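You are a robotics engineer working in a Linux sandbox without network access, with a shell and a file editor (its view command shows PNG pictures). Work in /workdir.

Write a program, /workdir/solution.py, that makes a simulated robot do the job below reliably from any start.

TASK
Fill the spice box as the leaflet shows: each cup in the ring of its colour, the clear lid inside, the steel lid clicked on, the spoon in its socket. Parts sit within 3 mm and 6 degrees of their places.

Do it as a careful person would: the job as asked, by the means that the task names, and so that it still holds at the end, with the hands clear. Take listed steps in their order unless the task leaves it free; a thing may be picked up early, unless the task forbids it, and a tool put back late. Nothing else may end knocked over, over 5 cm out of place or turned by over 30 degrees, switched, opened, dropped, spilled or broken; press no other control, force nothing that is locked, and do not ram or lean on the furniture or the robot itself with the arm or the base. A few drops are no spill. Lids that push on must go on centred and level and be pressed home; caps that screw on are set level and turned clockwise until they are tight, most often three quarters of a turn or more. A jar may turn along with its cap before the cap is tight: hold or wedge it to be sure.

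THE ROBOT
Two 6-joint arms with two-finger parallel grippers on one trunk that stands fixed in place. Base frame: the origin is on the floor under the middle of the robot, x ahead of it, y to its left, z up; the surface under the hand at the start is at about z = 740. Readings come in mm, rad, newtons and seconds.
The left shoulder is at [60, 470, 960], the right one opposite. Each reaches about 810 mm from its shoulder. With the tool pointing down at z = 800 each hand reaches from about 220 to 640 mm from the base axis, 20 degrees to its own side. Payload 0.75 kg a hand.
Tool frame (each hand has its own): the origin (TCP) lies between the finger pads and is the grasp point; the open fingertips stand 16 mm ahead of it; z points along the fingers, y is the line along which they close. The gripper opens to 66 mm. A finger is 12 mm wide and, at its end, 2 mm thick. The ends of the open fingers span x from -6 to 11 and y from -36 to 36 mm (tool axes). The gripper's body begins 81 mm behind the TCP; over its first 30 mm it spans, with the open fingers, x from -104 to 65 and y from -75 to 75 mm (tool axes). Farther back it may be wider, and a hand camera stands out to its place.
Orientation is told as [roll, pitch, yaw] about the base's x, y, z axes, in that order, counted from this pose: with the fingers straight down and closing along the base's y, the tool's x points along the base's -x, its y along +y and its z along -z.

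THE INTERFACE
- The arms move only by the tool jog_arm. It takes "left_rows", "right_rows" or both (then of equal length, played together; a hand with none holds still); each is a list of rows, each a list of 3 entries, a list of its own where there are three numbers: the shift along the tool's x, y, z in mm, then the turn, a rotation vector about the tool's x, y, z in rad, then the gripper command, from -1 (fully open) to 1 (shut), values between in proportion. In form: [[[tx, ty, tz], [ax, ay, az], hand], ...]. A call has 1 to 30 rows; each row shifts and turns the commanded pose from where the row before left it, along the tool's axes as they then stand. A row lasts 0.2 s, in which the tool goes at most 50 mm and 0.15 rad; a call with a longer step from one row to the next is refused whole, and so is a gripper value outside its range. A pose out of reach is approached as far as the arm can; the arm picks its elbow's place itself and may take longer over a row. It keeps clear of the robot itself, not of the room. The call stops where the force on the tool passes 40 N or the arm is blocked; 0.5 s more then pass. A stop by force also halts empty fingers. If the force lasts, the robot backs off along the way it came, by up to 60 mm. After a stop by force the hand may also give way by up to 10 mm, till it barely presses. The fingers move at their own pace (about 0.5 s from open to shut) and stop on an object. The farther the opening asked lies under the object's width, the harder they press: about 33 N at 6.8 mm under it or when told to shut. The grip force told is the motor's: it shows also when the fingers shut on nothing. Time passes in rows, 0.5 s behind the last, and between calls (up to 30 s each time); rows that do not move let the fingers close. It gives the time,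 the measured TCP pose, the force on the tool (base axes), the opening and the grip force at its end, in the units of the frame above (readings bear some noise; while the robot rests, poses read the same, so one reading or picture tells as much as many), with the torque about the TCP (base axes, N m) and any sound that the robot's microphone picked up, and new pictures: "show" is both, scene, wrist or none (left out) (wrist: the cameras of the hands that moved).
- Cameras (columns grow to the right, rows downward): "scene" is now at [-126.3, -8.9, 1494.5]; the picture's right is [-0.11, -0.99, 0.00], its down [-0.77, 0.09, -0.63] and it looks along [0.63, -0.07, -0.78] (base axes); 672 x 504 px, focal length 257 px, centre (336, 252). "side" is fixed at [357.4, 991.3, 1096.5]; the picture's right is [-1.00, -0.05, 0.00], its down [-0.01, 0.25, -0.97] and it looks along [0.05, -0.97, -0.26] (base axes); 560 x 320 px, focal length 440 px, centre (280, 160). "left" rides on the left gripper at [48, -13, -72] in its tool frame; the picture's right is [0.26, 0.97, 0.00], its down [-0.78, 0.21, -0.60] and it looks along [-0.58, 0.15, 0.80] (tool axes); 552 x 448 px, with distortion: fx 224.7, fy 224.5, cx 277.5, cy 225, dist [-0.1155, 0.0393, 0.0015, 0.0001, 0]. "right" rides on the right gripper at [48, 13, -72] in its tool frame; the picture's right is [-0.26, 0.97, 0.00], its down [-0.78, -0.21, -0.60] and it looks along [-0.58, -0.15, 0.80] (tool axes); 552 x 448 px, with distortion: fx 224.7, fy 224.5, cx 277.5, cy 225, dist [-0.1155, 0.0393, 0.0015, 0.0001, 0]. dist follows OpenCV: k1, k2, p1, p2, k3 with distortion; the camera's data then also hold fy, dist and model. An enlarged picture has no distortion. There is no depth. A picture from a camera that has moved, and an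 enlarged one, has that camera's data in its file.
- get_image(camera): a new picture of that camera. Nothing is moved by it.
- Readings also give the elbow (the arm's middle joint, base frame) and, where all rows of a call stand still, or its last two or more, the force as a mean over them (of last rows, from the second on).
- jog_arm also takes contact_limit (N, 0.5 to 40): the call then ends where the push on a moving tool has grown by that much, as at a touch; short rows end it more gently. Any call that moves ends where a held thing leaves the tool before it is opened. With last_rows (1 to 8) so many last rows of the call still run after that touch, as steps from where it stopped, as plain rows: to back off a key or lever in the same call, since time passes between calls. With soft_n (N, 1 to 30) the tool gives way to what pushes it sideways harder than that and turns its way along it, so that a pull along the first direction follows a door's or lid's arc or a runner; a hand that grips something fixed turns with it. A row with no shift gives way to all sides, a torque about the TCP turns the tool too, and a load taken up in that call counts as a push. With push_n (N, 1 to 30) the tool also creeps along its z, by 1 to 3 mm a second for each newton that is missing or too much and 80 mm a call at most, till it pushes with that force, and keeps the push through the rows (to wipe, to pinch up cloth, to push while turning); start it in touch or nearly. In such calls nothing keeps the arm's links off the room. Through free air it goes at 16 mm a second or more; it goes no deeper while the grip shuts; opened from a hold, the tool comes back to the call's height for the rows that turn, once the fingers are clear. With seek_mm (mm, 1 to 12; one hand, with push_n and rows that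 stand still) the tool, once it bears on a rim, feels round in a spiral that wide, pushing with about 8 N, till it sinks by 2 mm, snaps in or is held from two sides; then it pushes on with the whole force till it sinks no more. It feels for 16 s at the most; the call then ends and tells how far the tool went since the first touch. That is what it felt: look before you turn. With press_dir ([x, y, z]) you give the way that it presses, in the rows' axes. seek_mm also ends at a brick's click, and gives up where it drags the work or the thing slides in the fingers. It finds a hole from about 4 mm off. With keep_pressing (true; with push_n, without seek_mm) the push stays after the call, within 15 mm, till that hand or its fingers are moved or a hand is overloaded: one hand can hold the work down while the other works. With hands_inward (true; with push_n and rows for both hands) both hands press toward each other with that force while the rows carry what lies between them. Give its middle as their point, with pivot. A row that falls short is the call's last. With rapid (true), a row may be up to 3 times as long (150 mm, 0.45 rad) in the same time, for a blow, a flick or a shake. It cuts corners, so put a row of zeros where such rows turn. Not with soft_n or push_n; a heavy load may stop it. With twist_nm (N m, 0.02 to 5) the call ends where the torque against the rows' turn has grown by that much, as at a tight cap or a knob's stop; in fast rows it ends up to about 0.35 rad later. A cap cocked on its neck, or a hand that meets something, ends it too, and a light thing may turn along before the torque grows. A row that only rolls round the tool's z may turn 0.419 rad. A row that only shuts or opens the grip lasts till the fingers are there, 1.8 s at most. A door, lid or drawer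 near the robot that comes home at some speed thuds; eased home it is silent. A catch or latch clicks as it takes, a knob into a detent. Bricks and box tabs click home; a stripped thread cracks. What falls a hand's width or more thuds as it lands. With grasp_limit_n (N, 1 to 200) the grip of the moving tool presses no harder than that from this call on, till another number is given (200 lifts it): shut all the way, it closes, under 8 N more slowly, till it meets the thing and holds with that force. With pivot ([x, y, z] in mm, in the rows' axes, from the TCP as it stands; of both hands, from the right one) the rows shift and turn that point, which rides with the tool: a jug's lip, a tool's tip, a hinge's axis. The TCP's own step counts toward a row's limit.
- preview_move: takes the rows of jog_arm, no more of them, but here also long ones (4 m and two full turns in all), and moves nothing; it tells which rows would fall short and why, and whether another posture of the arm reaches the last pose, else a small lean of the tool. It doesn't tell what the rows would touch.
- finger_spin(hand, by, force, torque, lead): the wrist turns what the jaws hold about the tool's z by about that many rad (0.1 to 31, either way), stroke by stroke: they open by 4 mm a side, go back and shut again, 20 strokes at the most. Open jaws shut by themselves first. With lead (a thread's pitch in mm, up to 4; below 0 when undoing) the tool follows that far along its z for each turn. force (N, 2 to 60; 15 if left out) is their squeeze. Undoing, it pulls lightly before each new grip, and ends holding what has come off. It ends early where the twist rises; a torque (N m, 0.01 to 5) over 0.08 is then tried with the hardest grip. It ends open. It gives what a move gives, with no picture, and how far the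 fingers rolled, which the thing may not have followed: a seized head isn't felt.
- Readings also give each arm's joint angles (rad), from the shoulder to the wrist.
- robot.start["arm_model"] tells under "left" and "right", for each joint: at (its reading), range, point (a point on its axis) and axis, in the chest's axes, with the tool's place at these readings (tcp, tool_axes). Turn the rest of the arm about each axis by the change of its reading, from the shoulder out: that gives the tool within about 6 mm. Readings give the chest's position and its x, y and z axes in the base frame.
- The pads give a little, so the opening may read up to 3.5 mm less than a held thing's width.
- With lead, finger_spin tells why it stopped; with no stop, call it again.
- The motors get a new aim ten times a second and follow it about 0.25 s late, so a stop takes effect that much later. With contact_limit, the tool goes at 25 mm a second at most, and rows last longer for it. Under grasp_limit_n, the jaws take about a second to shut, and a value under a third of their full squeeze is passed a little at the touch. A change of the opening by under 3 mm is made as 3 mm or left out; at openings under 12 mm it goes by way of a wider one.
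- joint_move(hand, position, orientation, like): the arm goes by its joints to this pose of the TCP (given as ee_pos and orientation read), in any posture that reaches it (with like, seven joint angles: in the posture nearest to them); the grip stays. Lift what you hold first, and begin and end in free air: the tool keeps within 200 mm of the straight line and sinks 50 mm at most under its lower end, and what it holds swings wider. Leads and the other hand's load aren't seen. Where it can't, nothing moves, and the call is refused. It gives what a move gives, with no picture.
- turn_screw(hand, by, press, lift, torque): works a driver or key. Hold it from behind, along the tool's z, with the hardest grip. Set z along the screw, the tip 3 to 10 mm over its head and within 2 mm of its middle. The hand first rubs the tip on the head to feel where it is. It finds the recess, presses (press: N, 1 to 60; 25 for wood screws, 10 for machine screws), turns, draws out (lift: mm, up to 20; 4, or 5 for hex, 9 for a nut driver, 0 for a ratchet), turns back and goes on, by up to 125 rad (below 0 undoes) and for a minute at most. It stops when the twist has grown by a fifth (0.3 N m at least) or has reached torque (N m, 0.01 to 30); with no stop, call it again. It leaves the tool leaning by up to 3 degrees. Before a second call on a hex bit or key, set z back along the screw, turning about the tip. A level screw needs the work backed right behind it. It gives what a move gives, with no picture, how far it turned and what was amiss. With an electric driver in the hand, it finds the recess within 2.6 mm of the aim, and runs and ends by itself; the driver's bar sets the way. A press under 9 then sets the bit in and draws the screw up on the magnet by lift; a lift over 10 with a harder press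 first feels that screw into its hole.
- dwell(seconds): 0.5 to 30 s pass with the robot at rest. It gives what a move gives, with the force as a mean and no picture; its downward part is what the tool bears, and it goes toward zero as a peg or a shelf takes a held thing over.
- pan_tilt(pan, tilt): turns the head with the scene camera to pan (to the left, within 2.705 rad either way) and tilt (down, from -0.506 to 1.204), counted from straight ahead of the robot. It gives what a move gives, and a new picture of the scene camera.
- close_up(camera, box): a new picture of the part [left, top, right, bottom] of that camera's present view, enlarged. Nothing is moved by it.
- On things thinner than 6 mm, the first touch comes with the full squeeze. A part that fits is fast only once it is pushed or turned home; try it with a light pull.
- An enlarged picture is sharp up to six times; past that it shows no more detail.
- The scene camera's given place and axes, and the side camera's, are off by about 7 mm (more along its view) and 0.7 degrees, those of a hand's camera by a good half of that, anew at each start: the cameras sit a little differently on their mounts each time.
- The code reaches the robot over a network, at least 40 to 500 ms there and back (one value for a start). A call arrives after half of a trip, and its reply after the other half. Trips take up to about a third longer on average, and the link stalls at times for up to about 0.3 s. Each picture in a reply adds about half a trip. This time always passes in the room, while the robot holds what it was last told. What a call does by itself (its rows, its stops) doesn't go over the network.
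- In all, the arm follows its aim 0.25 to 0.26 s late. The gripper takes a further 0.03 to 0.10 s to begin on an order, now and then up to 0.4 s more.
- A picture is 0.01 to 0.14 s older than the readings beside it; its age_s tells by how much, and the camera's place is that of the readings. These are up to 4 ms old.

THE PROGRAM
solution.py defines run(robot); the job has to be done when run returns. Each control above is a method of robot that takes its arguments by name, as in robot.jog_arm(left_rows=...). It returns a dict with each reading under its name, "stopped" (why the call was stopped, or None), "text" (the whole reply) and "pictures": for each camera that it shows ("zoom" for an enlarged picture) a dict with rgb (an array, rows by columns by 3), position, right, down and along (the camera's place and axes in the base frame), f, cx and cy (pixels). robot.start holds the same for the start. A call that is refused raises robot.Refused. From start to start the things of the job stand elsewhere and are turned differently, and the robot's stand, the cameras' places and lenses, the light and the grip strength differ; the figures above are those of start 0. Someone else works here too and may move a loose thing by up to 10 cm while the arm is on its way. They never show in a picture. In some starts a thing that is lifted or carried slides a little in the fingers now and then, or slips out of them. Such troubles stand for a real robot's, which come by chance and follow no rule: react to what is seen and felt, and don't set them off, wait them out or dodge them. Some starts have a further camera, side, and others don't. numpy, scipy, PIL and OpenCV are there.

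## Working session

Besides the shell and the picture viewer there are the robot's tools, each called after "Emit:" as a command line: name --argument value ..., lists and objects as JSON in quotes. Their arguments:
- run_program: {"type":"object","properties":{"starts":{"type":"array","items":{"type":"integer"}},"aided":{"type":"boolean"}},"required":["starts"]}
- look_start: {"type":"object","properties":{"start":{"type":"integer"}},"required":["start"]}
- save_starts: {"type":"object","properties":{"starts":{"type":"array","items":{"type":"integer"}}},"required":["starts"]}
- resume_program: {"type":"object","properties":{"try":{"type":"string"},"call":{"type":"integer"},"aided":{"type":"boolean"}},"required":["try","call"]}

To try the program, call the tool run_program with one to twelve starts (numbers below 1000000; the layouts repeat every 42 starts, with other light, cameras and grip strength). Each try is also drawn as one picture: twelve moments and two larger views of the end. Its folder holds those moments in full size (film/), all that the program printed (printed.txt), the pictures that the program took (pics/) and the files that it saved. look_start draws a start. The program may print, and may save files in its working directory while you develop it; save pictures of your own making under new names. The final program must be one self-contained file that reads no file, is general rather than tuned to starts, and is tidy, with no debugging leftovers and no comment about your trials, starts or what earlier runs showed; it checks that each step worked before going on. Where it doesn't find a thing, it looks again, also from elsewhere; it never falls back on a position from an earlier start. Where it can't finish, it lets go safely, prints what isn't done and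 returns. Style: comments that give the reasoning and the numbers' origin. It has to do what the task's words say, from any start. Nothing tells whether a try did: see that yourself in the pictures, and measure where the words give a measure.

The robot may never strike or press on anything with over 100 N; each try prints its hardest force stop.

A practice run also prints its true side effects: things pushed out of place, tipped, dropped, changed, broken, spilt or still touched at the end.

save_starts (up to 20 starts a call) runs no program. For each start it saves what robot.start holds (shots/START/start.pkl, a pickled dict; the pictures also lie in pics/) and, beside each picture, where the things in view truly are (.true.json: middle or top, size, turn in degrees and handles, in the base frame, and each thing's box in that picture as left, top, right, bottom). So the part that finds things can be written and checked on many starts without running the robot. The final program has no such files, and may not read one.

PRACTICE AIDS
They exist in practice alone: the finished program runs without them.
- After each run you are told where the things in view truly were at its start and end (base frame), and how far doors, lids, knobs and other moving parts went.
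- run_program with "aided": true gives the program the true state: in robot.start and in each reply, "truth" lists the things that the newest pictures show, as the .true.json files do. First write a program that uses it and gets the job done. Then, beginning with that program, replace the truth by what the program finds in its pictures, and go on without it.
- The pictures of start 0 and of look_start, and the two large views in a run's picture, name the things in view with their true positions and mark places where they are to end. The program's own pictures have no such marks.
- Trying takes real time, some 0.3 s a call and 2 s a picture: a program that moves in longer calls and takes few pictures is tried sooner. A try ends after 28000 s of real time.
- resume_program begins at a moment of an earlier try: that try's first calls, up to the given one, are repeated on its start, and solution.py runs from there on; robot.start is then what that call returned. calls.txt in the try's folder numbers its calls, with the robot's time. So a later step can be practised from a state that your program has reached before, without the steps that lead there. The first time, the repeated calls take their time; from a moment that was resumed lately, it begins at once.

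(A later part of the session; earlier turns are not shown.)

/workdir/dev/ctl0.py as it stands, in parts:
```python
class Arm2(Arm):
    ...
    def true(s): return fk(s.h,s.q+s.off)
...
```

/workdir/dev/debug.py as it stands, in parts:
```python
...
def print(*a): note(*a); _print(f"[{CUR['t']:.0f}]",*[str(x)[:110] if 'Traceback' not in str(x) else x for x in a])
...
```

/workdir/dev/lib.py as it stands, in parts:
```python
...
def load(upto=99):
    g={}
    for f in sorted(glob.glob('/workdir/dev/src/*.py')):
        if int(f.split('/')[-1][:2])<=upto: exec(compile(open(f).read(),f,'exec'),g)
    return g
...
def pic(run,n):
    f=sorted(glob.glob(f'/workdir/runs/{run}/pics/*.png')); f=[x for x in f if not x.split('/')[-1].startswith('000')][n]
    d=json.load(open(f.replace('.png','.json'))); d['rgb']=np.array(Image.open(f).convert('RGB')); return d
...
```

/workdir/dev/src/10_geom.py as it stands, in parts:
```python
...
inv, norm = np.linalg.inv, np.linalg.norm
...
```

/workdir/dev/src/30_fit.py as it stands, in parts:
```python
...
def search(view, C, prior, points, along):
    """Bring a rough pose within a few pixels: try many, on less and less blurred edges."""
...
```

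```bash
cd /workdir/dev; cat debug.py build.sh rp.py lib.py ed.py mont.py; ls /workdir /workdir/* | head -80
```

```text
# ===== development aids =====
import pickle, time, traceback, os
np.set_printoptions(precision=1, suppress=True, linewidth=200)
LOG=open('log.txt','w'); REC=[]; CUR={'t':0,'n':0,'truth':{},'seen':[],'used':None}
NM={'box':'spice box','holder':'cup holder','steel lid':'spice box lid','clear lid':'clear inner lid','spoon':'spice spoon','right board':'spice board','left board':'lid board','mustard':'mustard seed cup','chilli':'chilli powder cup','spoon block':'-'}
MID={'box':(0,-13,28),'holder':(0,0,10),'steel lid':(0,0,25),'clear lid':(0,0,10.5),'spoon':(0,0,41.5),'right board':(0,0,15),'left board':(0,0,4)}
_print=print
def note(*a):
    LOG.write(f"[{CUR['t']:.0f}] "+' '.join(f'{x:.2f}' if isinstance(x,float) else str(x) for x in a)+'\n'); LOG.flush()
def print(*a): note(*a); _print(f"[{CUR['t']:.0f}]",*[str(x)[:110] if 'Traceback' not in str(x) else x for x in a])
class Spy:
    def __init__(s,r): s.r=r; s.start=r.start; s.Refused=r.Refused
    def __getattr__(s,n):
        f=getattr(s.r,n)
        def g(**k):
            r=f(**k); CUR['calls']=CUR.get('calls',0)+1
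            if r.get('pictures') and r.get('truth'): CUR['truth']={t['name']:t for t in r['truth']}; CUR.setdefault('alltruth',{}).update(CUR['truth'])
            return r
        return g
def terr(w,t):
    tr=CUR['truth'].get(NM.get(t.name,t.name+' cup'))
    if not tr: return ''
    T=w.at(t); e=apply(T,MID.get(t.name,(0,0,21.5)))-tr['centre']
    return f"T{np.array(tr['centre']).astype(int)}e{e.round().astype(int)}"+(f"y{wrap(yaw_of(T)-(tr['yaw']+90)*DEG)/DEG:.0f}" if t.turns else '')+(f"t{tilt_of(T)/DEG:.0f}/{tr['tilt']}" if tr['tilt']>2 or tilt_of(T)>.05 else '')
_take=Arm.take
def take(self,reply):
    _take(self,reply); CUR['t']=reply['t']
    REC.append(('read',reply['t'],self.name,self.read,getattr(self,'aim',None),self.opening,reply[self.name+'_ft_force']))
    for l in reply['text'].split('\n'):
        if 'heard' in l.lower(): note('SOUND',l)
    if reply['stopped']: note('STOP',self.name,reply['stopped'][:90],self.read[:3,3],'call',CUR.get('calls'))
Arm.take=take
_pic=World.picture
def picture(self,arm=None,box=None):
    flush(self); v=_pic(self,arm,box); CUR['n']+=1; v.n=CUR['n']; v.marks=[]; v.words=[]; CUR.setdefault('views',[]).append(v); return v
World.picture=picture
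def flush(w,all=False):
    keep=[]
    for v in CUR.get('views',[]):
        if v.arm is None and not all: keep.append(v); continue
        im=(v.rgb[...,::-1]**0.75*255).astype(np.uint8)
        for uv,ok in v.marks:
            for u in np.round(uv).astype(int): im[np.clip(u[1],0,im.shape[0]-1),np.clip(u[0],0,im.shape[1]-1)]=(0,255,0) if ok else (0,0,255)
        cv2.putText(im,f"{v.n} "+' '.join(v.words)[:70],(2,12),0,0.42,(0,255,255),1)
        cv2.imwrite(f'v{v.n:03d}.jpg',im,[1,88])
    CUR['views']=keep
_match=World.match
def match(self,view,thing,place,e,p):
    r=_match(self,view,thing,place,e,p); CUR['seen'].append(r); return r
World.match=match
_ti=World.take_in
def take_in(self,view,thing,seen): CUR['used']=seen; _ti(self,view,thing,seen)
World.take_in=take_in
_obs=World.observe
def observe(self,view,thing,slack=None,news_only=False):
    CUR['seen']=[]; CUR['used']=None; exp,pri=self.belief.predict(*self.model(view,thing)); place=self.at(thing)
    r=_obs(self,view,thing,slack,news_only); S=[s for s in CUR['seen'] if s]
    if not S:
        if view.arm: note(f"v{view.n}",view.arm.name[0],thing.name,'unseen')
        return r
    s=CUR['used'] or S[0]
    P=self.visible(view,thing,s.pose,place@inv(s.pose))[0]; view.marks.append((view.pixels(apply(s.pose,P)),r)); view.words.append(f'{thing.name[:5]}{s.share*100:.0f}')
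    d=between(exp,s.pose); d=np.r_[place[:3,:3]@d[:3],place[:3,:3]@d[3:]/DEG]
    if view.arm or not r or s is not S[0]: note(f"v{view.n}",view.arm.name[0] if view.arm else 's',thing.name,'HELD' if isinstance(thing.parent,Arm) else '',r,'/'.join(f'{x.share:.2f}' for x in S),'MOVED' if s is not S[0] else '',len(P),d,terr(self,thing))
    if r: REC.append(('see',CUR['t'],view.n,view.arm and view.arm.name,view.arm and view.arm.q.copy(),view.told,thing.name,getattr(thing.parent,'name',None),view.arm and view.arm.held and view.arm.held.name,tuple(s),self.at(thing)))
    return r
World.observe=observe
_trial=Survey.trial
def trial(self,thing,T,loose):
    f=_trial(self,thing,T,loose)
    if f and CUR.get('old'): X=self.world.camera(f.view)@f.seen.pose; note('  find',thing.name,'loose' if loose else '',float(f.merit),float(f.seen.share),apply(X,thing.middle),tilt_of(X)/DEG)
    return f
Survey.trial=trial
def wrapj(name):
    f=getattr(Job,name)
    def g(self,*a,**k):
        if name!='calibrate' or not a[0].calibrated: note('>',name,*[x.name for x in a if hasattr(x,'name')],'call',CUR.get('calls'))
        REC.append(('step',CUR['t'],name,[x.name for x in a if hasattr(x,'name')])); return f(self,*a,**k)
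    setattr(Job,name,g)
for n in('calibrate','pick','set_down','insert','slide_box','recover'): wrapj(n)
_ov=Job.overview
def ov(self):
    _ov(self); w=self.world; flush(w,True); CUR['truth']=CUR.get('alltruth',{})
    now={t.name:w.at(t)[:3,3] if t.known else None for t in w.things}; old=CUR.get('old',{}); CUR['old']=now
    note('survey',*[f"{t.name}:{'?' if now[t.name] is None else np.round(now[t.name]).astype(int)}"+(f'y{yaw_of(w.at(t))/DEG:.0f}' if t.turns and t.known else '')+(f't{tilt_of(w.at(t))/DEG:.0f}' if t.known and tilt_of(w.at(t))>.05 else '')+(terr(w,t) if old and t.name in w.belief.value else '') for t in w.things if now[t.name] is None or old.get(t.name) is None or norm(now[t.name]-old[t.name])>6])
Job.overview=ov
def verdict(job):
    job.robot.get_image(camera='scene'); T=CUR['truth']
    if 'spice box' not in T: return
    b=T['spice box']; B=upright(b['centre'],(b['yaw']+90)*DEG)@pose((0,13,-28)); out=[]
    for t,s in job.seats.items():
        tr=T.get(NM.get(t.name,t.name+' cup')) or CUR['alltruth'][NM.get(t.name,t.name+' cup')]
        want=B@(job.seats[job.world.holder].pose if s.parent is job.world.holder else pose())@s.pose; e=tr['centre']-apply(want,MID.get(t.name,(0,0,21.5)))
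        y=wrap((tr['yaw']-b['yaw'])*DEG)/DEG if t.turns else 0
        if NM.get(t.name,t.name+' cup') in T or t.parent is not s.parent: out.append(f"{t.name[:4]}{norm(e):.0f}"+(f'y{y:.0f}' if t.turns else '')+(f"t{tr['tilt']}" if tr['tilt']>1 else ''))
    print('END',' '.join(out))
_run=run
def run(robot):
    _init=Job.__init__
    def init(self,r): _init(self,r); CUR['job']=self
    Job.__init__=init; t0=time.time()
    try: _run(Spy(robot))
    except Exception: print(traceback.format_exc()[-700:])
    w=CUR['job'].world; flush(w,True); verdict(CUR['job'])
    for s,a in w.arms.items(): note(s,'offsets',w.belief.value[s]/DEG,'mount',between(a.told_mount,w.belief.value[a.mount])[:3])
    pickle.dump((REC,w.belief.value,{s:a.told_mount for s,a in w.arms.items()}),open('rec.pkl','wb')); note('real s',time.time()-t0)
cd /workdir/dev
if [ "$1" = clean ]; then cat src/*.py | grep -v '^ *note(' > ../solution.py; else cat src/*.py debug.py $1 > ../solution.py; fi
python3 -m py_compile ../solution.py; rm -rf ../__pycache__
# rebuild a world from a run's final belief
from lib import *
G=load(99); G['note']=lambda *a:None; globals().update(G)
np.set_printoptions(precision=1,suppress=True,linewidth=180)
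def world(run):
    R,val,mounts=pickle.load(open(f'../runs/{run}/rec.pkl','rb'))
    class Rb: start=pickle.load(open(f"../shots/{int(run.split('start')[1])%42}/start.pkl",'rb'))
    j=Job(Rb); w=j.world
    for k,v in val.items(): w.belief.put(k,v,np.ones(6)*1e-3)
    for s,a in w.arms.items(): a.told_mount=mounts[s]
    for t in w.things: t.known=t.name in val
    return j,w,R
def view(w,run,n,arm=None,opening=66):
    v=View(pic(run,n),arm)
    if arm: arm.q=joints(arm.name,v.told@inv(arm.told_mount)); arm.opening=opening
    return v
import glob,pickle,sys,time
def load(upto=99):
    g={}
    for f in sorted(glob.glob('/workdir/dev/src/*.py')):
        if int(f.split('/')[-1][:2])<=upto: exec(compile(open(f).read(),f,'exec'),g)
    return g
import json,numpy as np
from PIL import Image
def pic(run,n):
    f=sorted(glob.glob(f'/workdir/runs/{run}/pics/*.png')); f=[x for x in f if not x.split('/')[-1].startswith('000')][n]
    d=json.load(open(f.replace('.png','.json'))); d['rgb']=np.array(Image.open(f).convert('RGB')); return d
def rec(run): return pickle.load(open(f'/workdir/runs/{run}/rec.pkl','rb'))[0]
class F:
    def __init__(s,n): s.p='/workdir/dev/src/'+n+'.py' if n[0].isdigit() else '/workdir/dev/'+n; s.s=open(s.p).read()
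    def rep(s,a,b,n=1):
        assert a in s.s, a
        assert n==0 or s.s.count(a)==n, (s.s.count(a),a)
        s.s=s.s.replace(a,b); open(s.p,'w').write(s.s); return s
    def between(s,a,b,new):
        i=s.s.index(a); j=s.s.index(b,i); s.s=s.s[:i]+new+s.s[j:]; open(s.p,'w').write(s.s); return s
import sys
from PIL import Image, ImageDraw
# usage: mont.py out cols scale files...
out,cols,sc=sys.argv[1],int(sys.argv[2]),float(sys.argv[3]); fs=sys.argv[4:]
ims=[Image.open(f).convert('RGB') for f in fs]
w=int(max(i.width for i in ims)*sc); h=int(max(i.height for i in ims)*sc)
o=Image.new('RGB',(w*cols,h*((len(ims)+cols-1)//cols)))
for k,im in enumerate(ims):
    im=im.resize((int(im.width*sc),int(im.height*sc)),Image.LANCZOS); ImageDraw.Draw(im).text((3,3),fs[k].split('/')[-1],fill=(255,255,0))
    o.paste(im,((k%cols)*w,(k//cols)*h))
o.save(out)
/workdir/solution.py

/workdir:
dev
pics
runs
shots
solution.py
start0

/workdir/dev:
a.txt
a1.pkl
a1.py
a2.py
a3.py
a4.py
a5.py
a6.py
a7.py
b.txt
base0.py
batch.py
build.sh
cl.py
ctl0.py
debug.py
ed.py
f15.png
f6.png
kin0.py
lay.py
lib.py
m.png
mont.py
rp.py
scn.py
sh1.py
sh2.py
sh3.py
sh4.py
sh5.py
sl.py
src
t_fall.py
t_plan.py
t_scan.py
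t_surv.py
t_tint.py
vis0.py

/workdir/pics:
all.png
f1.png
f23.png
f8.png
g004.png
g006.png
g009.png
leaf.png
m.png

/workdir/runs:
002_start0
003_start0
004_start0
005_start0
006_start0
007_start0
007_start14
008_start0
008_start1
008_start10
008_start12
008_start13
008_start15
008_start16
008_start3
008_start4
```

```bash
cd /workdir/runs; ls; du -sh .; df -h . | tail -1; for s in 0 13; do echo == $s; sed -n '/plan spoon/,$p' 014_start$s/log.txt | cut -c1-170 | head -50; done
```

```text
002_start0
003_start0
004_start0
005_start0
006_start0
007_start0
007_start14
008_start0
008_start1
008_start10
008_start12
008_start13
008_start15
008_start16
008_start3
008_start4
008_start6
008_start7
008_start8
009_start0
010_start0
011_start13
011_start16
011_start2
011_start3
011_start4
011_start8
012_start10
012_start12
012_start16
012_start5
013_start0
013_start13
013_start16
013_start2
013_start3
013_start4
014_start0
014_start13
014_start16
014_start4
1.5G	.
/dev/vda        252G  3.0G   79G   4% /
== 0
[505] plan spoon 2.64 right 0.00
[505] > pick spoon call 311
[512] v119 r spoon block  True 0.60/0.65  65 [-0.9  1.4 -0.2  0.1  0.   0. ] 
[512] v120 r spoon  True 0.77/0.80  46 [ 3.   1.2 -0.1 -3.9 -2.9 -3.3] T[ 312 -151  791]e[ 1 -1  0]y-4t3/0
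[514] v121 r spoon  True 0.60/0.65  68 [ 0.5 -0.5 -0.4  0.6 -1.1  4. ] T[ 312 -151  791]e[ 0 -2 -1]y-1t3/0
[520] v122 r spoon unseen
[520] Trouble: the right hand does not see the spoon where it should be.
[520] > recover call 322
[526] survey spoon:[ 328 -512  898]y-101T[ 330 -509  940]e[-2 -4 -1]y-0t2/3
[526] > insert right call 327
[533] v126 r spoon unseen
[533] Trouble: the right hand does not see the spoon where it should be.
[533] > recover call 329
[538] survey spoon:[ 329 -518  901]y-101T[ 330 -514  943]e[-2 -4 -1]y0t1/3
[538] > insert right call 333
[544] v130 r spoon unseen
[544] Trouble: the right hand does not see the spoon where it should be.
[544] > recover call 335
[549] survey
[549] > insert right call 339
[556] v134 r spoon unseen
[556] Trouble: the right hand does not see the spoon where it should be.
[556] > recover call 341
[556] END hold1y0 salt1 fenn1 must1 chil2 turm1 rock1 cumi1 clea1 stee1 spoo66y-2t3
[556] right offsets [ 0.2 -0.3  0.4 -1.8  0.6 -0.5] mount [ 2.5  2.1 -0.3]
[556] left offsets [-1.  -0.2  0.3  1.4 -1.  -5. ] mount [6.  0.3 0.9]
[556] real s 933.60
== 13
[446] plan spoon 2.37 right 0.00
[446] > pick spoon call 276
[453] v104 r spoon block  True 0.54/0.56  66 [ 1.   1.   0.3  0.1 -0.1  0.6] 
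[453] v105 r spoon  True 0.57/0.77 MOVED 46 [ 5.5  4.4  0.  -4.3 -4.8 -0.6] T[ 303 -243  791]e[ 0  6 -1]y-0t5/0
[455] v106 r spoon  True 0.52/0.64 MOVED 67 [ 7.2  6.2  0.3 -3.5 -5.6 -2.7] T[ 303 -243  791]e[ 3 13 -1]y-3t10/0
[458] Trouble: the fingers shut to 0 mm on the spoon.
[458] > recover call 284
[466] survey spoon:[ 312 -235  749]y-3t10T[ 300 -246  791]e[ 6 16 -1]y14t10/7
[466] plan spoon 2.64 right 0.00
[466] > pick spoon call 290
[473] v110 r spoon block  True 0.56/0.56  67 [ 0.5 -1.1  0.1  0.   0.   0.4] 
[473] v111 r spoon  False 0.18/0.31  46 [-0.5 -0.8 -0.3  0.6 -2.2 -0.1] T[ 300 -246  791]e[ 6 16 -1]y14t10/7
[473] Trouble: the right hand does not see the spoon where it should be.
[473] > recover call 293
[479] survey
[479] plan spoon 2.65 right 0.00
[479] > pick spoon call 297
[486] v115 r spoon block  True 0.53/0.54  67 [ 0.3 -0.2 -1.6  0.1  0.  -0.1] 
[486] v116 r spoon  False 0.29/0.36  46 [-0.2 -1.4  0.  -0.4 -0.6 -0.3] T[ 300 -246  791]e[ 6 16 -1]y14t10/7
[486] Trouble: the right hand does not see the spoon where it should be.
[486] > recover call 300
[492] survey
[492] plan spoon 2.65 right 0.00
[492] > pick spoon call 304
[499] v120 r spoon block  True 0.52/0.53  67 [ 0.4 -0.  -1.2  0.1  0.   0.1] 
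[499] v121 r spoon  True 0.22/0.55 MOVED 46 [-0.1  2.2 -0.4  1.3 -1.9 -7.8] T[ 300 -246  791]e[ 6 18 -2]y6t11/7
[501] v122 r spoon  True 0.35/0.48 MOVED 67 [ 0.3 -4.4 -0.   2.8 -1.9  6.6] T[ 300 -246  791]e[ 5 11 -2]y12t11/7
[505] Trouble: the fingers shut to 0 mm on the spoon.
[505] > recover call 312
[513] v123 s right board  True 0.41/0.93 MOVED 290 [-1.7 -3.8  1.6 -0.3  0.4  1.5] T[ 437 -373  755]e[-3  5  0]y0
[513] v123 s spoon block  True 0.37/0.61 MOVED 67 [-7.1 -9.8  0.1 -0.5  1.9 -0.8] 
[513] survey spoon block:[ 294 -252  748]y0 spoon:[ 306 -247  748]y-5t10T[ 295 -255  791]e[ 4 11 -2]y47t10/7
[513] plan spoon 2.63 right 0.00
[513] > pick spoon call 318
[520] v126 r spoon block  True 0.56/0.62  67 [ 2.3  1.1 -4.  -0.7 -1.   2.5] 
[520] v127 r spoon  False 0.25/0.35  46 [-0.2  0.8  0.1 -0.1  1.6  0. ] T[ 295 -255  791]e[ 5 11 -3]y48t11/7
[520] Trouble: the right hand does not see the spoon where it should be.
[520] > recover call 321
[525] survey
[525] plan spoon 2.65 right 0.00
[525] > pick spoon call 325
[531] v132 r right board  True 0.95  133 [ 8.1 -5.3 -0.8 -0.3 -1.2 -0.3] T[ 437 -373  755]e[-2  5  0]y0
[531] v132 r steel lid unseen
[531] v132 r box unseen
[531] v132 r holder unseen
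[531] v132 r clear lid unseen
[534] v133 r steel lid  True 0.60  163 [-0.2  3.1  2.3  0.3  0.1 -0.1] T[468 -38 813]e[-5  3  0]
[534] v133 r box  True 0.75  80 [ 0.6  2.4  1.8  0.3  0.2 -0.1] T[467 -51 768]e[-5  2  0]y0
[534] v133 r holder unseen
[534] v133 r right board  True 0.95  92 [ 0.7 -1.2 -0.4 -0.1 -0.   0.1] T[ 437 -373  755]e[-1  3 -2]y0
```

View /workdir/start0/pics/000_scene.png

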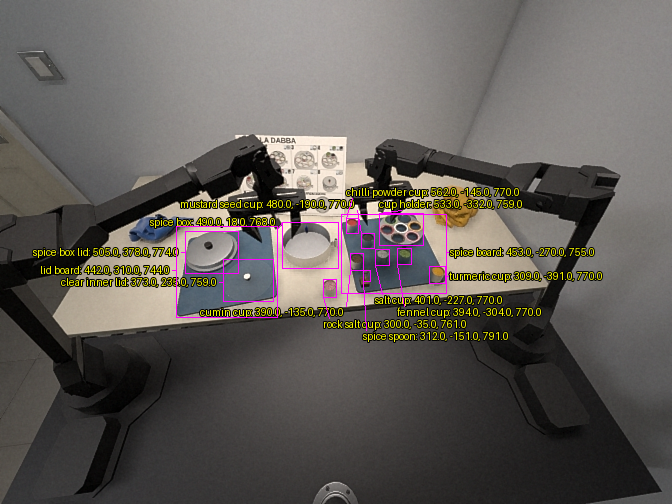

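```bash
cd /workdir/dev; rm -f m.png; R=../runs; python3 mont.py m.png 3 0.85 $R/014_start0/v120.jpg $R/014_start0/v121.jpg $R/014_start0/v122.jpg $R/014_start13/v105.jpg $R/014_start13/v106.jpg $R/014_start0/v126.jpg; for s in 4 16; do echo == $s; sed -n '/plan spoon/,$p' ../runs/014_start$s/log.txt | cut -c1-170 | head -36; done
```

```text
== 4
[520] plan spoon 2.98 right 10.00
[520] > pick spoon call 303
[527] v111 r spoon block  True 0.48/0.61 MOVED 58 [-0.9  3.2 -6.6 -0.1  0.  -0.1] 
[527] v112 r spoon  True 0.62/0.63  48 [ 1.2  0.1 -0.1  0.6 -2.2 -3.4] T[365 -90 791]e[ 1  0 -1]y-4
[529] v113 r spoon  True 0.75/0.76  84 [-0.1  1.4 -0.8  0.3  0.8  2.8] T[365 -90 791]e[ 1  1 -1]y-1
[534] v114 r spoon HELD True 0.79/0.87 MOVED 86 [ 0.7  1.   8.6  2.9 -0.8  0. ] T[365 -89 819]e[ 1  1 10]y-1t4/1
[534] > insert right call 313
[537] v115 r spoon HELD True 0.78/0.33  83 [-0.4 -2.5  4.9 -1.4  0.2 -1.4] T[384 -40 844]e[ 1  1 13]y-1t1/5
[537] v116 r box  True 0.64/0.64  88 [ 0.2  0.   2.3  0.  -0.1 -0.1] T[383  56 768]e[1 0 0]y0
[542] mouth [0. 0. 0.] [-0.5  0.6  4.1]
[545] down [ 2.1  3.3 11.3] [-2.4, -3.0, 17.0]
[546] v117 r spoon HELD True 0.83/0.67  73 [ 0.7  0.1 -0.3 -0.4 -0.6 -0.2] T[385 -36 845]e[ 1 -1 10]y-2
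[546] v118 r box  True 0.67/0.67  88 [-0.3 -0.5  0.8 -0.1  0.  -0.1] T[383  56 768]e[ 1 -1  0]y0
[550] mouth [0. 0. 0.] [ 0.  -0.6  4.7]
[553] down [2.3 3.4 9.9] [-0.7, -0.9, 16.3]
[554] mouth [1.8 0.  0. ] [-0.4  0.7  3.1]
[557] down [3.  3.4 9.3] [0.0, -0.3, 15.0]
[558] mouth [0.9 1.6 0. ] [ 0.1 -0.7  4.3]
[561] down [2.4 3.8 8.7] [-1.3, -1.2, 15.0]
[563] mouth [-0.9  1.6  0. ] [ 0.7 -0.2  3.5]
[566] down [1.9 3.4 8.6] [0.3, 0.1, 14.3]
[567] mouth [-1.8  0.   0. ] [0.6 0.1 3.5]
[569] down [1.  2.5 8.4] [1.5, 0.3, 11.8]
[570] mouth [-0.9 -1.6  0. ] [-0.6 -0.2  4.4]
[573] down [1.5 2.4 8.3] [1.8, 2.1, 12.3]
[575] mouth [ 0.9 -1.6  0. ] [-0.6 -0.3  3.6]
[578] down [1.6 2.  8. ] [0.7, -0.2, 13.2]
[580] v119 r spoon HELD True 0.81/0.77  69 [ 0.2  0.3 -0.5 -0.1 -0.4  0.1] T[384 -36 849]e[ 1 -1  7]y-1
[580] v120 r box  True 0.66/0.66  88 [-0.4 -0.5  0.5 -0.   0.1 -0.1] T[383  56 768]e[ 1 -1  0]y0
[583] mouth [0. 0. 0.] [-0.4  0.   3.5]
[585] down [1.8 1.8 7.5] [-0.1, -2.7, 15.5]
[588] mouth [1.8 0.  0. ] [0.6 0.3 3.9]
[590] down [2.6 1.8 7.5] [-1.0, -4.0, 15.7]
[591] mouth [0.9 1.6 0. ] [-0.6  0.2  3.7]
[594] down [2.1 2.4 7.3] [-0.9, -2.0, 14.8]
[595] mouth [-0.9  1.6  0. ] [ 0.3 -0.5  2.6]
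== 16
[492] plan spoon 2.96 right 0.00
[492] > pick spoon call 291
[498] v109 r spoon block  True 0.59/0.61  65 [ 1.2  1.5 -0.4  0.1 -0.3 -0.7] 
[498] v110 r spoon  True 0.69/0.68  46 [ 0.4 -0.5 -0.   3.9 -2.1 -3.8] T[ 409 -140  791]e[-1 -5 -1]y-4t3/0
[500] v111 r spoon  True 0.80/0.81  68 [-0.7  0.8  0.6 -2.6  1.3  3. ] T[ 409 -140  791]e[-1 -3 -1]y-2
[506] v112 r spoon HELD True 0.85/0.75  83 [ 1.  -0.1 -1.2 -1.3  0.   0.8] T[ 410 -139  821]e[-1 -3 -1]y-0
[506] > insert right call 302
[509] v113 r spoon HELD True 0.89/0.76  79 [-0.  -0.   0.2 -0.   0.  -0.3] T[436 -97 855]e[ 0 -3 -1]y-1
[509] v114 r box  True 0.71/0.72  87 [-1.  -0.5  0.4 -0.   0.2 -0.3] T[439  -3 768]e[ 0 -3  0]y-1
[515] mouth [0. 0. 0.] [0.1 0.7 3.6]
[517] down [ 0.7  0.9 -1.6] [2.1, 0.8, 3.0]
[520] v115 r spoon  True 0.57/0.75 MOVED 58 [ 6.7 -1.5  2.   6.5 -6.1 -1.6] T[439 -98 792]e[ 2 -7  1]y-2t8/4
[520] seated spoon [ 6.5 -1.   1.8] [ 5.9 -5.1 -1.5]
[520] Trouble: the spoon does not sit in its place.
[520] > recover call 314
[525] survey spoon:[ 445 -100  752]y-2t8T[439 -98 792]e[ 2 -7  1]y-2t8/4
[525] plan spoon 3.40 right 0.00
[525] > pick spoon call 318
[532] v119 r spoon  True 0.73/0.36  54 [-4.7  0.8  0.6 -1.7  3.1  0.3] T[439 -98 792]e[ 0 -6  1]y-2t7/4
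[534] v120 r spoon  True 0.65/0.65  67 [-0.9 -0.6  1.6  0.8  1.6 -2.8] T[439 -98 792]e[ 0 -6  1]y-4t7/4
[539] v121 r spoon HELD True 0.76/0.79  82 [-0.1  1.3 -0.2 -1.5  0.8 -1.6] T[436 -99 813]e[ 2 -5  2]y-2t4/4
[539] > insert right call 327
[540] v122 r spoon HELD True 0.89  76 [-0.1 -0.  -0.3 -0.3 -0.   0.8] T[439 -95 853]e[ 1 -5  3]y-2
[540] v123 r box  True 0.72/0.73  84 [ 1.  -1.   0.7  0.   0.1 -0.4] T[439  -4 768]e[ 1 -2  0]y-1
[543] mouth [0. 0. 0.] [0.  0.2 4.9]
[546] down [0.6 0.2 1.1] [0.2, -0.2, 9.4]
[548] v124 r spoon  True 0.60/0.88 MOVED 54 [ 9.8 10.3 -3.7  6.5 -6.4 -1.8] T[438 -98 792]e[ 6  3 -1]y-3t7/3
[548] seated spoon [ 9.   8.4 -0.1] [ 5.1 -5.3 -1.7]
[548] Trouble: the spoon does not sit in its place.
[548] > recover call 336
[554] v126 s spoon  True 0.45/0.78 MOVED 60 [-5.  -9.1  0.1 -3.3  1.6  5.1] T[438 -98 792]e[ 2 -5 -1]y1t6/3
[554] survey
[554] plan spoon 3.49 right 0.00
[554] > pick spoon call 340
[561] v128 r spoon  True 0.55/0.60  54 [ 3.6 -1.2 -0.5 -0.5  1.1 -0.6] T[438 -98 792]e[ 5 -5 -2]y1t6/3
[562] v129 r spoon  True 0.53  79 [ 0.5 -0.2  0.7 -0.5 -0.1 -0.7] T[438 -98 792]e[ 6 -5 -2]y1t6/3
```

View /workdir/dev/m.png

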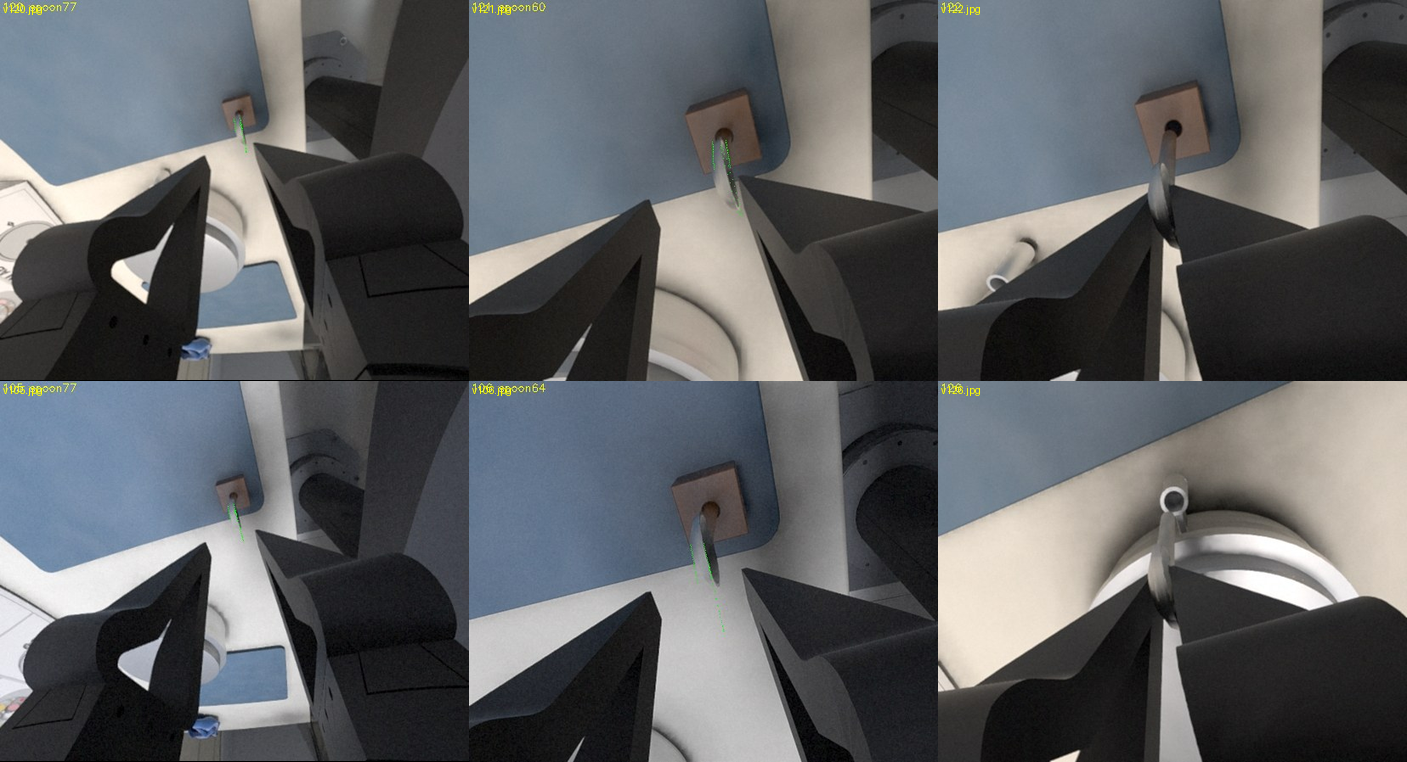

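```bash
cd /workdir/dev; cat > t_sp1.py <<'E'
from rp import *
ims=[]
for run,ns in (('014_start0',(121,122,126)),('014_start4',(113,114,115)),('014_start16',(111,112,113))):
    for n in ns:
        p=pic(run,n); im=p['rgb']; 
        ims.append(cv2.resize((255*(im[70:320,190:330]/255)**0.6).astype(np.uint8),None,fx=1.6,fy=1.6,interpolation=cv2.INTER_CUBIC))
Image.fromarray(np.vstack([np.hstack(ims[:5]),np.hstack(ims[5:]+[ims[0]*0])])).save('m.png')
E
rm -f m.png; python3 t_sp1.py; ls ../runs/00[2-7]*/pics | grep -c zoom; python3 - <<'E'
import json
for t in json.load(open('/workdir/shots/0/pics/000_scene.true.json')) if False else []: pass
import glob
f=glob.glob('/workdir/shots/0/**/*scene*.true.json',recursive=True)[0]
d=json.load(open(f))
for t in (d if isinstance(d,list) else d.get('things',d)):
    if 'spoon' in str(t)[:60] or 'board' in str(t)[:60]: print(t)
E
```

```text
86
{'name': 'spice spoon', 'centre': [312.0, -151.0, 791.0], 'size': [24.0, 6.0, 83.0], 'yaw': -87.0, 'tilt': 0, 'foot_top_z': [749.0, 832.0], 'box': [363, 270, 370, 281]}
{'name': 'spice board', 'centre': [453.0, -270.0, 755.0], 'size': [310.0, 330.0, 31.0], 'yaw': -87.0, 'tilt': 0, 'foot_top_z': [740.0, 771.0], 'box': [341, 214, 446, 293]}
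{'name': 'lid board', 'centre': [442.0, 310.0, 744.0], 'size': [310.0, 330.0, 9.0], 'yaw': -83.0, 'tilt': 0, 'foot_top_z': [740.0, 749.0], 'box': [176, 226, 277, 317]}
```

View /workdir/dev/m.png

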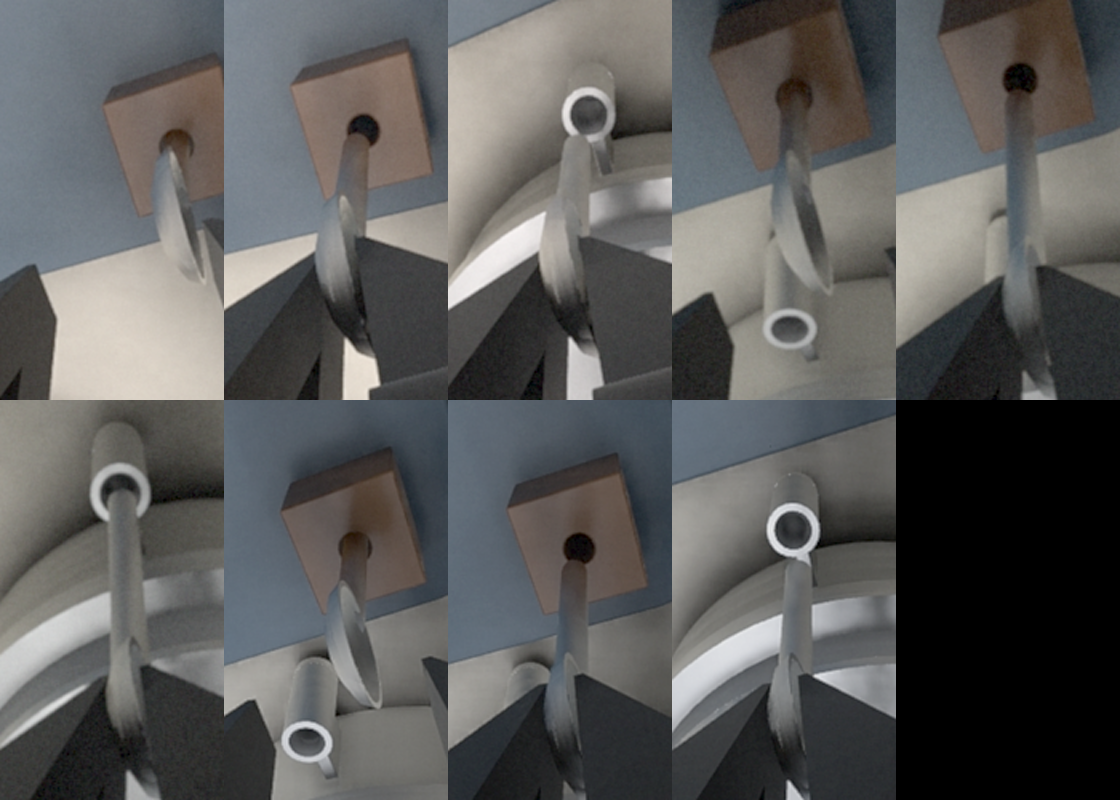

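```bash
cd /workdir/runs; grep -H "HELD" 01[34]_*/log.txt | grep -v spoon | awk '{print}' | sed 's/_start/_/; s/.log.txt//' | python3 -c "
import sys,re,numpy as np
for l in sys.stdin:
    m=re.search(r'\[([-\d. ]+)\] T',l)
    if not m: continue
    d=np.array(m.group(1).split(),float)
    if 'MOVED' in l or 'False' in l or np.linalg.norm(d[:3])>2.5 or np.linalg.norm(d[3:])>3: print(l.strip()[:150])
"; grep -H "Trouble" 01[1-4]_*/log.txt | grep -v spoon | sed 's/_start/_/; s/.log.txt//' | cut -c1-120 | head -40; cat ../dev/t_plan.py; cat ../dev/lay.py | head -30
```

```text
013_0:[95] v17 r holder HELD True 0.27/0.53 MOVED 534 [ -5.7  -5.4 -10.3 -13.2  10.5   1.9] T[437  -2 802]e[-1 -4  1]y-1t18/19
013_0:[102] v20 r holder HELD True 0.49/0.72 MOVED 505 [-0.2 -1.  -2.2 -3.6  1.9 -0.2] T[ 528 -313  785]e[-1 -4  0]y0t4/4
013_13:[362] v76 r mustard HELD True 0.47/0.85 MOVED 258 [-2.5  4.9 -3.5 15.3  7.9  1.2] T[516 -75 796]e[-6  3 -1]t4/4
013_3:[370] v93 l clear lid HELD True 0.68/0.83 MOVED 123 [-0.2  1.9  0.3 -0.8  0.3  0. ] T[361 187 789]e[-5  2  2]
013_4:[163] v31 r holder HELD True 0.46/0.58 MOVED 334 [ 0.7  0.9  1.1  2.5 -2.6  0.1] T[377  66 817]e[ 0 -1  0]y-0t4/4
013_4:[300] v58 l fennel HELD True 0.64/0.84 MOVED 196 [-2.1  4.5 -9.8 11.7  2.1 -0.2] T[430  94 794]e[-1 -3  0]t4/4
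013_4:[313] v61 l fennel HELD True 0.42/0.91 MOVED 217 [ 4.6 -4.2 -0.8 -5.5 -7.4 -0. ] T[431  89 832]e[ 0 -3  0]t10/10
014_0:[119] v23 r holder HELD True 0.46/0.69 MOVED 500 [ -6.6  -1.7 -10.4  -5.5  15.1   3.4] T[ 528 -373  770]e[-2 -3  1]y-0t19/19
014_0:[266] v58 r mustard HELD True 0.69/0.81 MOVED 275 [ 0.6  0.5  0.3  0.7 -3.1  0. ] T[478 -17 829]e[ 1 -4  1]t3/3
014_13:[209] v47 r mustard HELD True 0.57/0.83 MOVED 268 [-1.1 -0.5 -0.3 -1.1 -1.4  0. ] T[511 -69 829]e[-5  4  0]
014_4:[346] v70 r turmeric HELD True 0.68/0.82 MOVED 274 [-0.1  1.6 -0.2  3.8  0.3  0. ] T[383  12 828]e[ 1 -1 -1]t3/4
014_4:[501] v105 l steel lid HELD True 0.21/0.79 MOVED 218 [-0.1 -0.  -6.3  0.1 -0.1 -0. ] T[379  69 837]e[ 1 -1 -1]
011_13:[431] Trouble: the salt is nowhere to be seen.
011_13:[431] Trouble: the salt is nowhere to be seen.
011_13:[431] Trouble: no hand can bring the salt to its place.
011_13:[431] Trouble: no hand can bring the salt to its place.
011_13:[431] Trouble: the salt is nowhere to be seen.
011_16:[453] Trouble: the clear lid does not go down into its place.
011_16:[514] Trouble: the clear lid does not go down into its place.
011_16:[586] Trouble: the salt is nowhere to be seen.
011_16:[586] Trouble: the salt is nowhere to be seen.
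011_16:[586] Trouble: the salt is nowhere to be seen.
011_2:[486] Trouble: the salt is nowhere to be seen.
011_2:[486] Trouble: the salt is nowhere to be seen.
011_2:[486] Trouble: the salt is nowhere to be seen.
011_2:[486] Trouble: the salt is nowhere to be seen.
011_2:[486] Trouble: the salt is nowhere to be seen.
011_3:[458] Trouble: no hand can bring the salt to its place.
011_3:[458] Trouble: no hand can bring the salt to its place.
011_3:[458] Trouble: no hand can bring the salt to its place.
011_3:[458] Trouble: no hand can bring the salt to its place.
011_3:[458] Trouble: no hand can bring the salt to its place.
011_4:[58] Trouble: the right arm was stopped: stopped in row 5 (right hand): the held thing left the tool; the commande
011_4:[134] Trouble: the right hand does not see the holder where it should be.
011_4:[196] Trouble: the right hand does not see the holder where it should be.
011_4:[249] Trouble: the right hand does not see the holder where it should be.
011_4:[304] Trouble: the right hand does not see the holder where it should be.
011_8:[4] Trouble: the clear lid is in the way of the box and cannot be moved.
011_8:[4] Trouble: the clear lid is in the way of the box and cannot be moved.
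011_8:[4] Trouble: the clear lid is in the way of the box and cannot be moved.
011_8:[4] Trouble: the clear lid is in the way of the box and cannot be moved.
011_8:[4] Trouble: the clear lid is in the way of the box and cannot be moved.
013_0:[95] Trouble: the box is not where it was.
013_0:[137] Trouble: the left hand does not recognise the things under it.
013_0:[158] Trouble: the left hand does not recognise the things under it.
013_0:[180] Trouble: the left hand does not recognise the things under it.
013_0:[201] Trouble: the left hand does not recognise the things under it.
013_0:[222] Trouble: the left hand does not recognise the things under it.
013_13:[198] Trouble: the fennel does not sit in its place.
013_13:[277] Trouble: the mustard does not sit in its place.
013_13:[331] Trouble: the right hand does not see the mustard where it should be.
013_13:[362] Trouble: as the mustard sits in the fingers, it cannot be put down there.
from lib import *
G=load(99); G['note']=lambda *a:None; globals().update(G)
import lay
NM={'box':'spice box','holder':'cup holder','steel lid':'spice box lid','clear lid':'clear inner lid','spoon block':'spice spoon','spoon':'spice spoon','right board':'spice board','left board':'lid board','mustard':'mustard seed cup','chilli':'chilli powder cup'}
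AZ={6:0,15:200,1:180,7:180}
def make(s,dx=0,dy=0):
    class R: start=pickle.load(open(f'../shots/{s}/start.pkl','rb'))
    j=Job(R); w=j.world; T=lay.truth(s)
    for t in w.things:
        tr=T[NM.get(t.name,t.name+' cup')]; yaw=(tr['yaw']+90)*DEG; p=np.r_[tr['centre'][:2],max(740,tr['foot_top_z'][0])]+[dx,dy,0]
        if t is w.box: p=p+13*heading(np.float64(yaw+np.pi/2))
        X=upright(p,yaw)
        if t in w.cups and tr['tilt']>10: X=pose(tr['centre'],rot_z(AZ[s]*DEG)@rot_y(tr['tilt']*DEG))@pose(-t.middle)
        w.settle(t,X,np.ones(6))
    w.table_edge=w.at(w.boards[0])[0,3]-205
    return j,w
ln=lambda T:int(np.arccos(-T[2,2])/DEG)
if __name__=='__main__':
  for s in map(int,sys.argv[1:]):
    j,w=make(s); t0=time.time(); out=[]; home=w.at(w.box)[:3,3].copy()
    wp=j.plan.workplace(); a,f,l=j.plan.shove(wp); out.append(f'pull {(wp-home).round()} {a.name[0]}{ln(f)} z{f[2,3]:.0f} {time.time()-t0:.0f}s')
    w.settle(w.box,upright(wp,yaw_of(w.at(w.box))),np.ones(6))
    for c in w.cups:
        if norm(w.at(c)[:2,3]-wp[:2])<113:
            p=j.plan.by_way_of(c,j.goals(c),[(wp,125),(wp+[90,0,0],125)]); w.settle(c,p.goals[0],np.ones(6)); out.append(f'aside {p.goals[0][:3,3].round()}')
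    for t,seat in j.seats.items():
        for k in range(3):
            p=j.plan.carry(t,w.at(t),j.goals(t))
            if p: break
            t1=time.time(); p=j.plan.by_way_of(t,j.goals(t))
            if not p: break
            pl=j.plan.placing(p.arm,t,[p.grasp],p.goals)[0][1]
            out.append(f'VIA {p.arm.name[0]}{ln(w.at(t)@p.grasp)}>{ln(pl@p.grasp)} {p.goals[0][:2,3].round()} t{tilt_of(pl)/DEG:.0f} {time.time()-t1:.0f}s'); w.settle(t,p.goals[0],np.ones(6))
        out.append(f'{t.name[:4]} '+(f'{p.arm.name[0]}{ln(p.grasp)} {p.price:.0f}' if p else 'NONE'))
        w.settle(t,seat.pose,np.ones(6),seat.parent)
    a,f,l=j.plan.shove(home); out.append(f'push {a.name[0]}{ln(f)} z{f[2,3]:.0f}')
    print(s,wp.round(),'|'.join(out),f'{time.time()-t0:.0f}s',flush=True)
import json,glob,numpy as np
def truth(s):
    T={}
    for f in sorted(glob.glob(f'/workdir/shots/{s}/pics/*.true.json')):
        d=json.load(open(f))
        for t in (d if isinstance(d,list) else d['things']): T[t['name']]=t
    return T
if __name__=='__main__':
  R=np.array([60,-470]);L=np.array([60,470])
  for s in range(20):
    T=truth(s); c=lambda n:np.array(T[n]['centre'][:2]); d=lambda p,S:int(np.linalg.norm(p-S))
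    sb,lb=c('spice board'),c('lid board'); w=np.array([sb[0]-165-35+85,sb[1]+155+118])
    cups=[n for n in T if n.endswith(' cup')]
    print(s,'box',c('spice box'),T['spice box']['yaw'],'sb',sb,T['spice board']['yaw'],'lb',lb,T['lid board']['yaw'],'gap',lb[1]-sb[1]-310,'work R/L',d(w,R),d(w,L),'hold',d(c('cup holder'),R),T['cup holder']['yaw'],'cupmax',max(d(c(n),R) for n in cups),'lids',d(c('clear inner lid'),L),d(c('spice box lid'),L),T['clear inner lid']['tilt'],T['spice box lid']['tilt'],'spoon',T['spice spoon']['yaw'])
```

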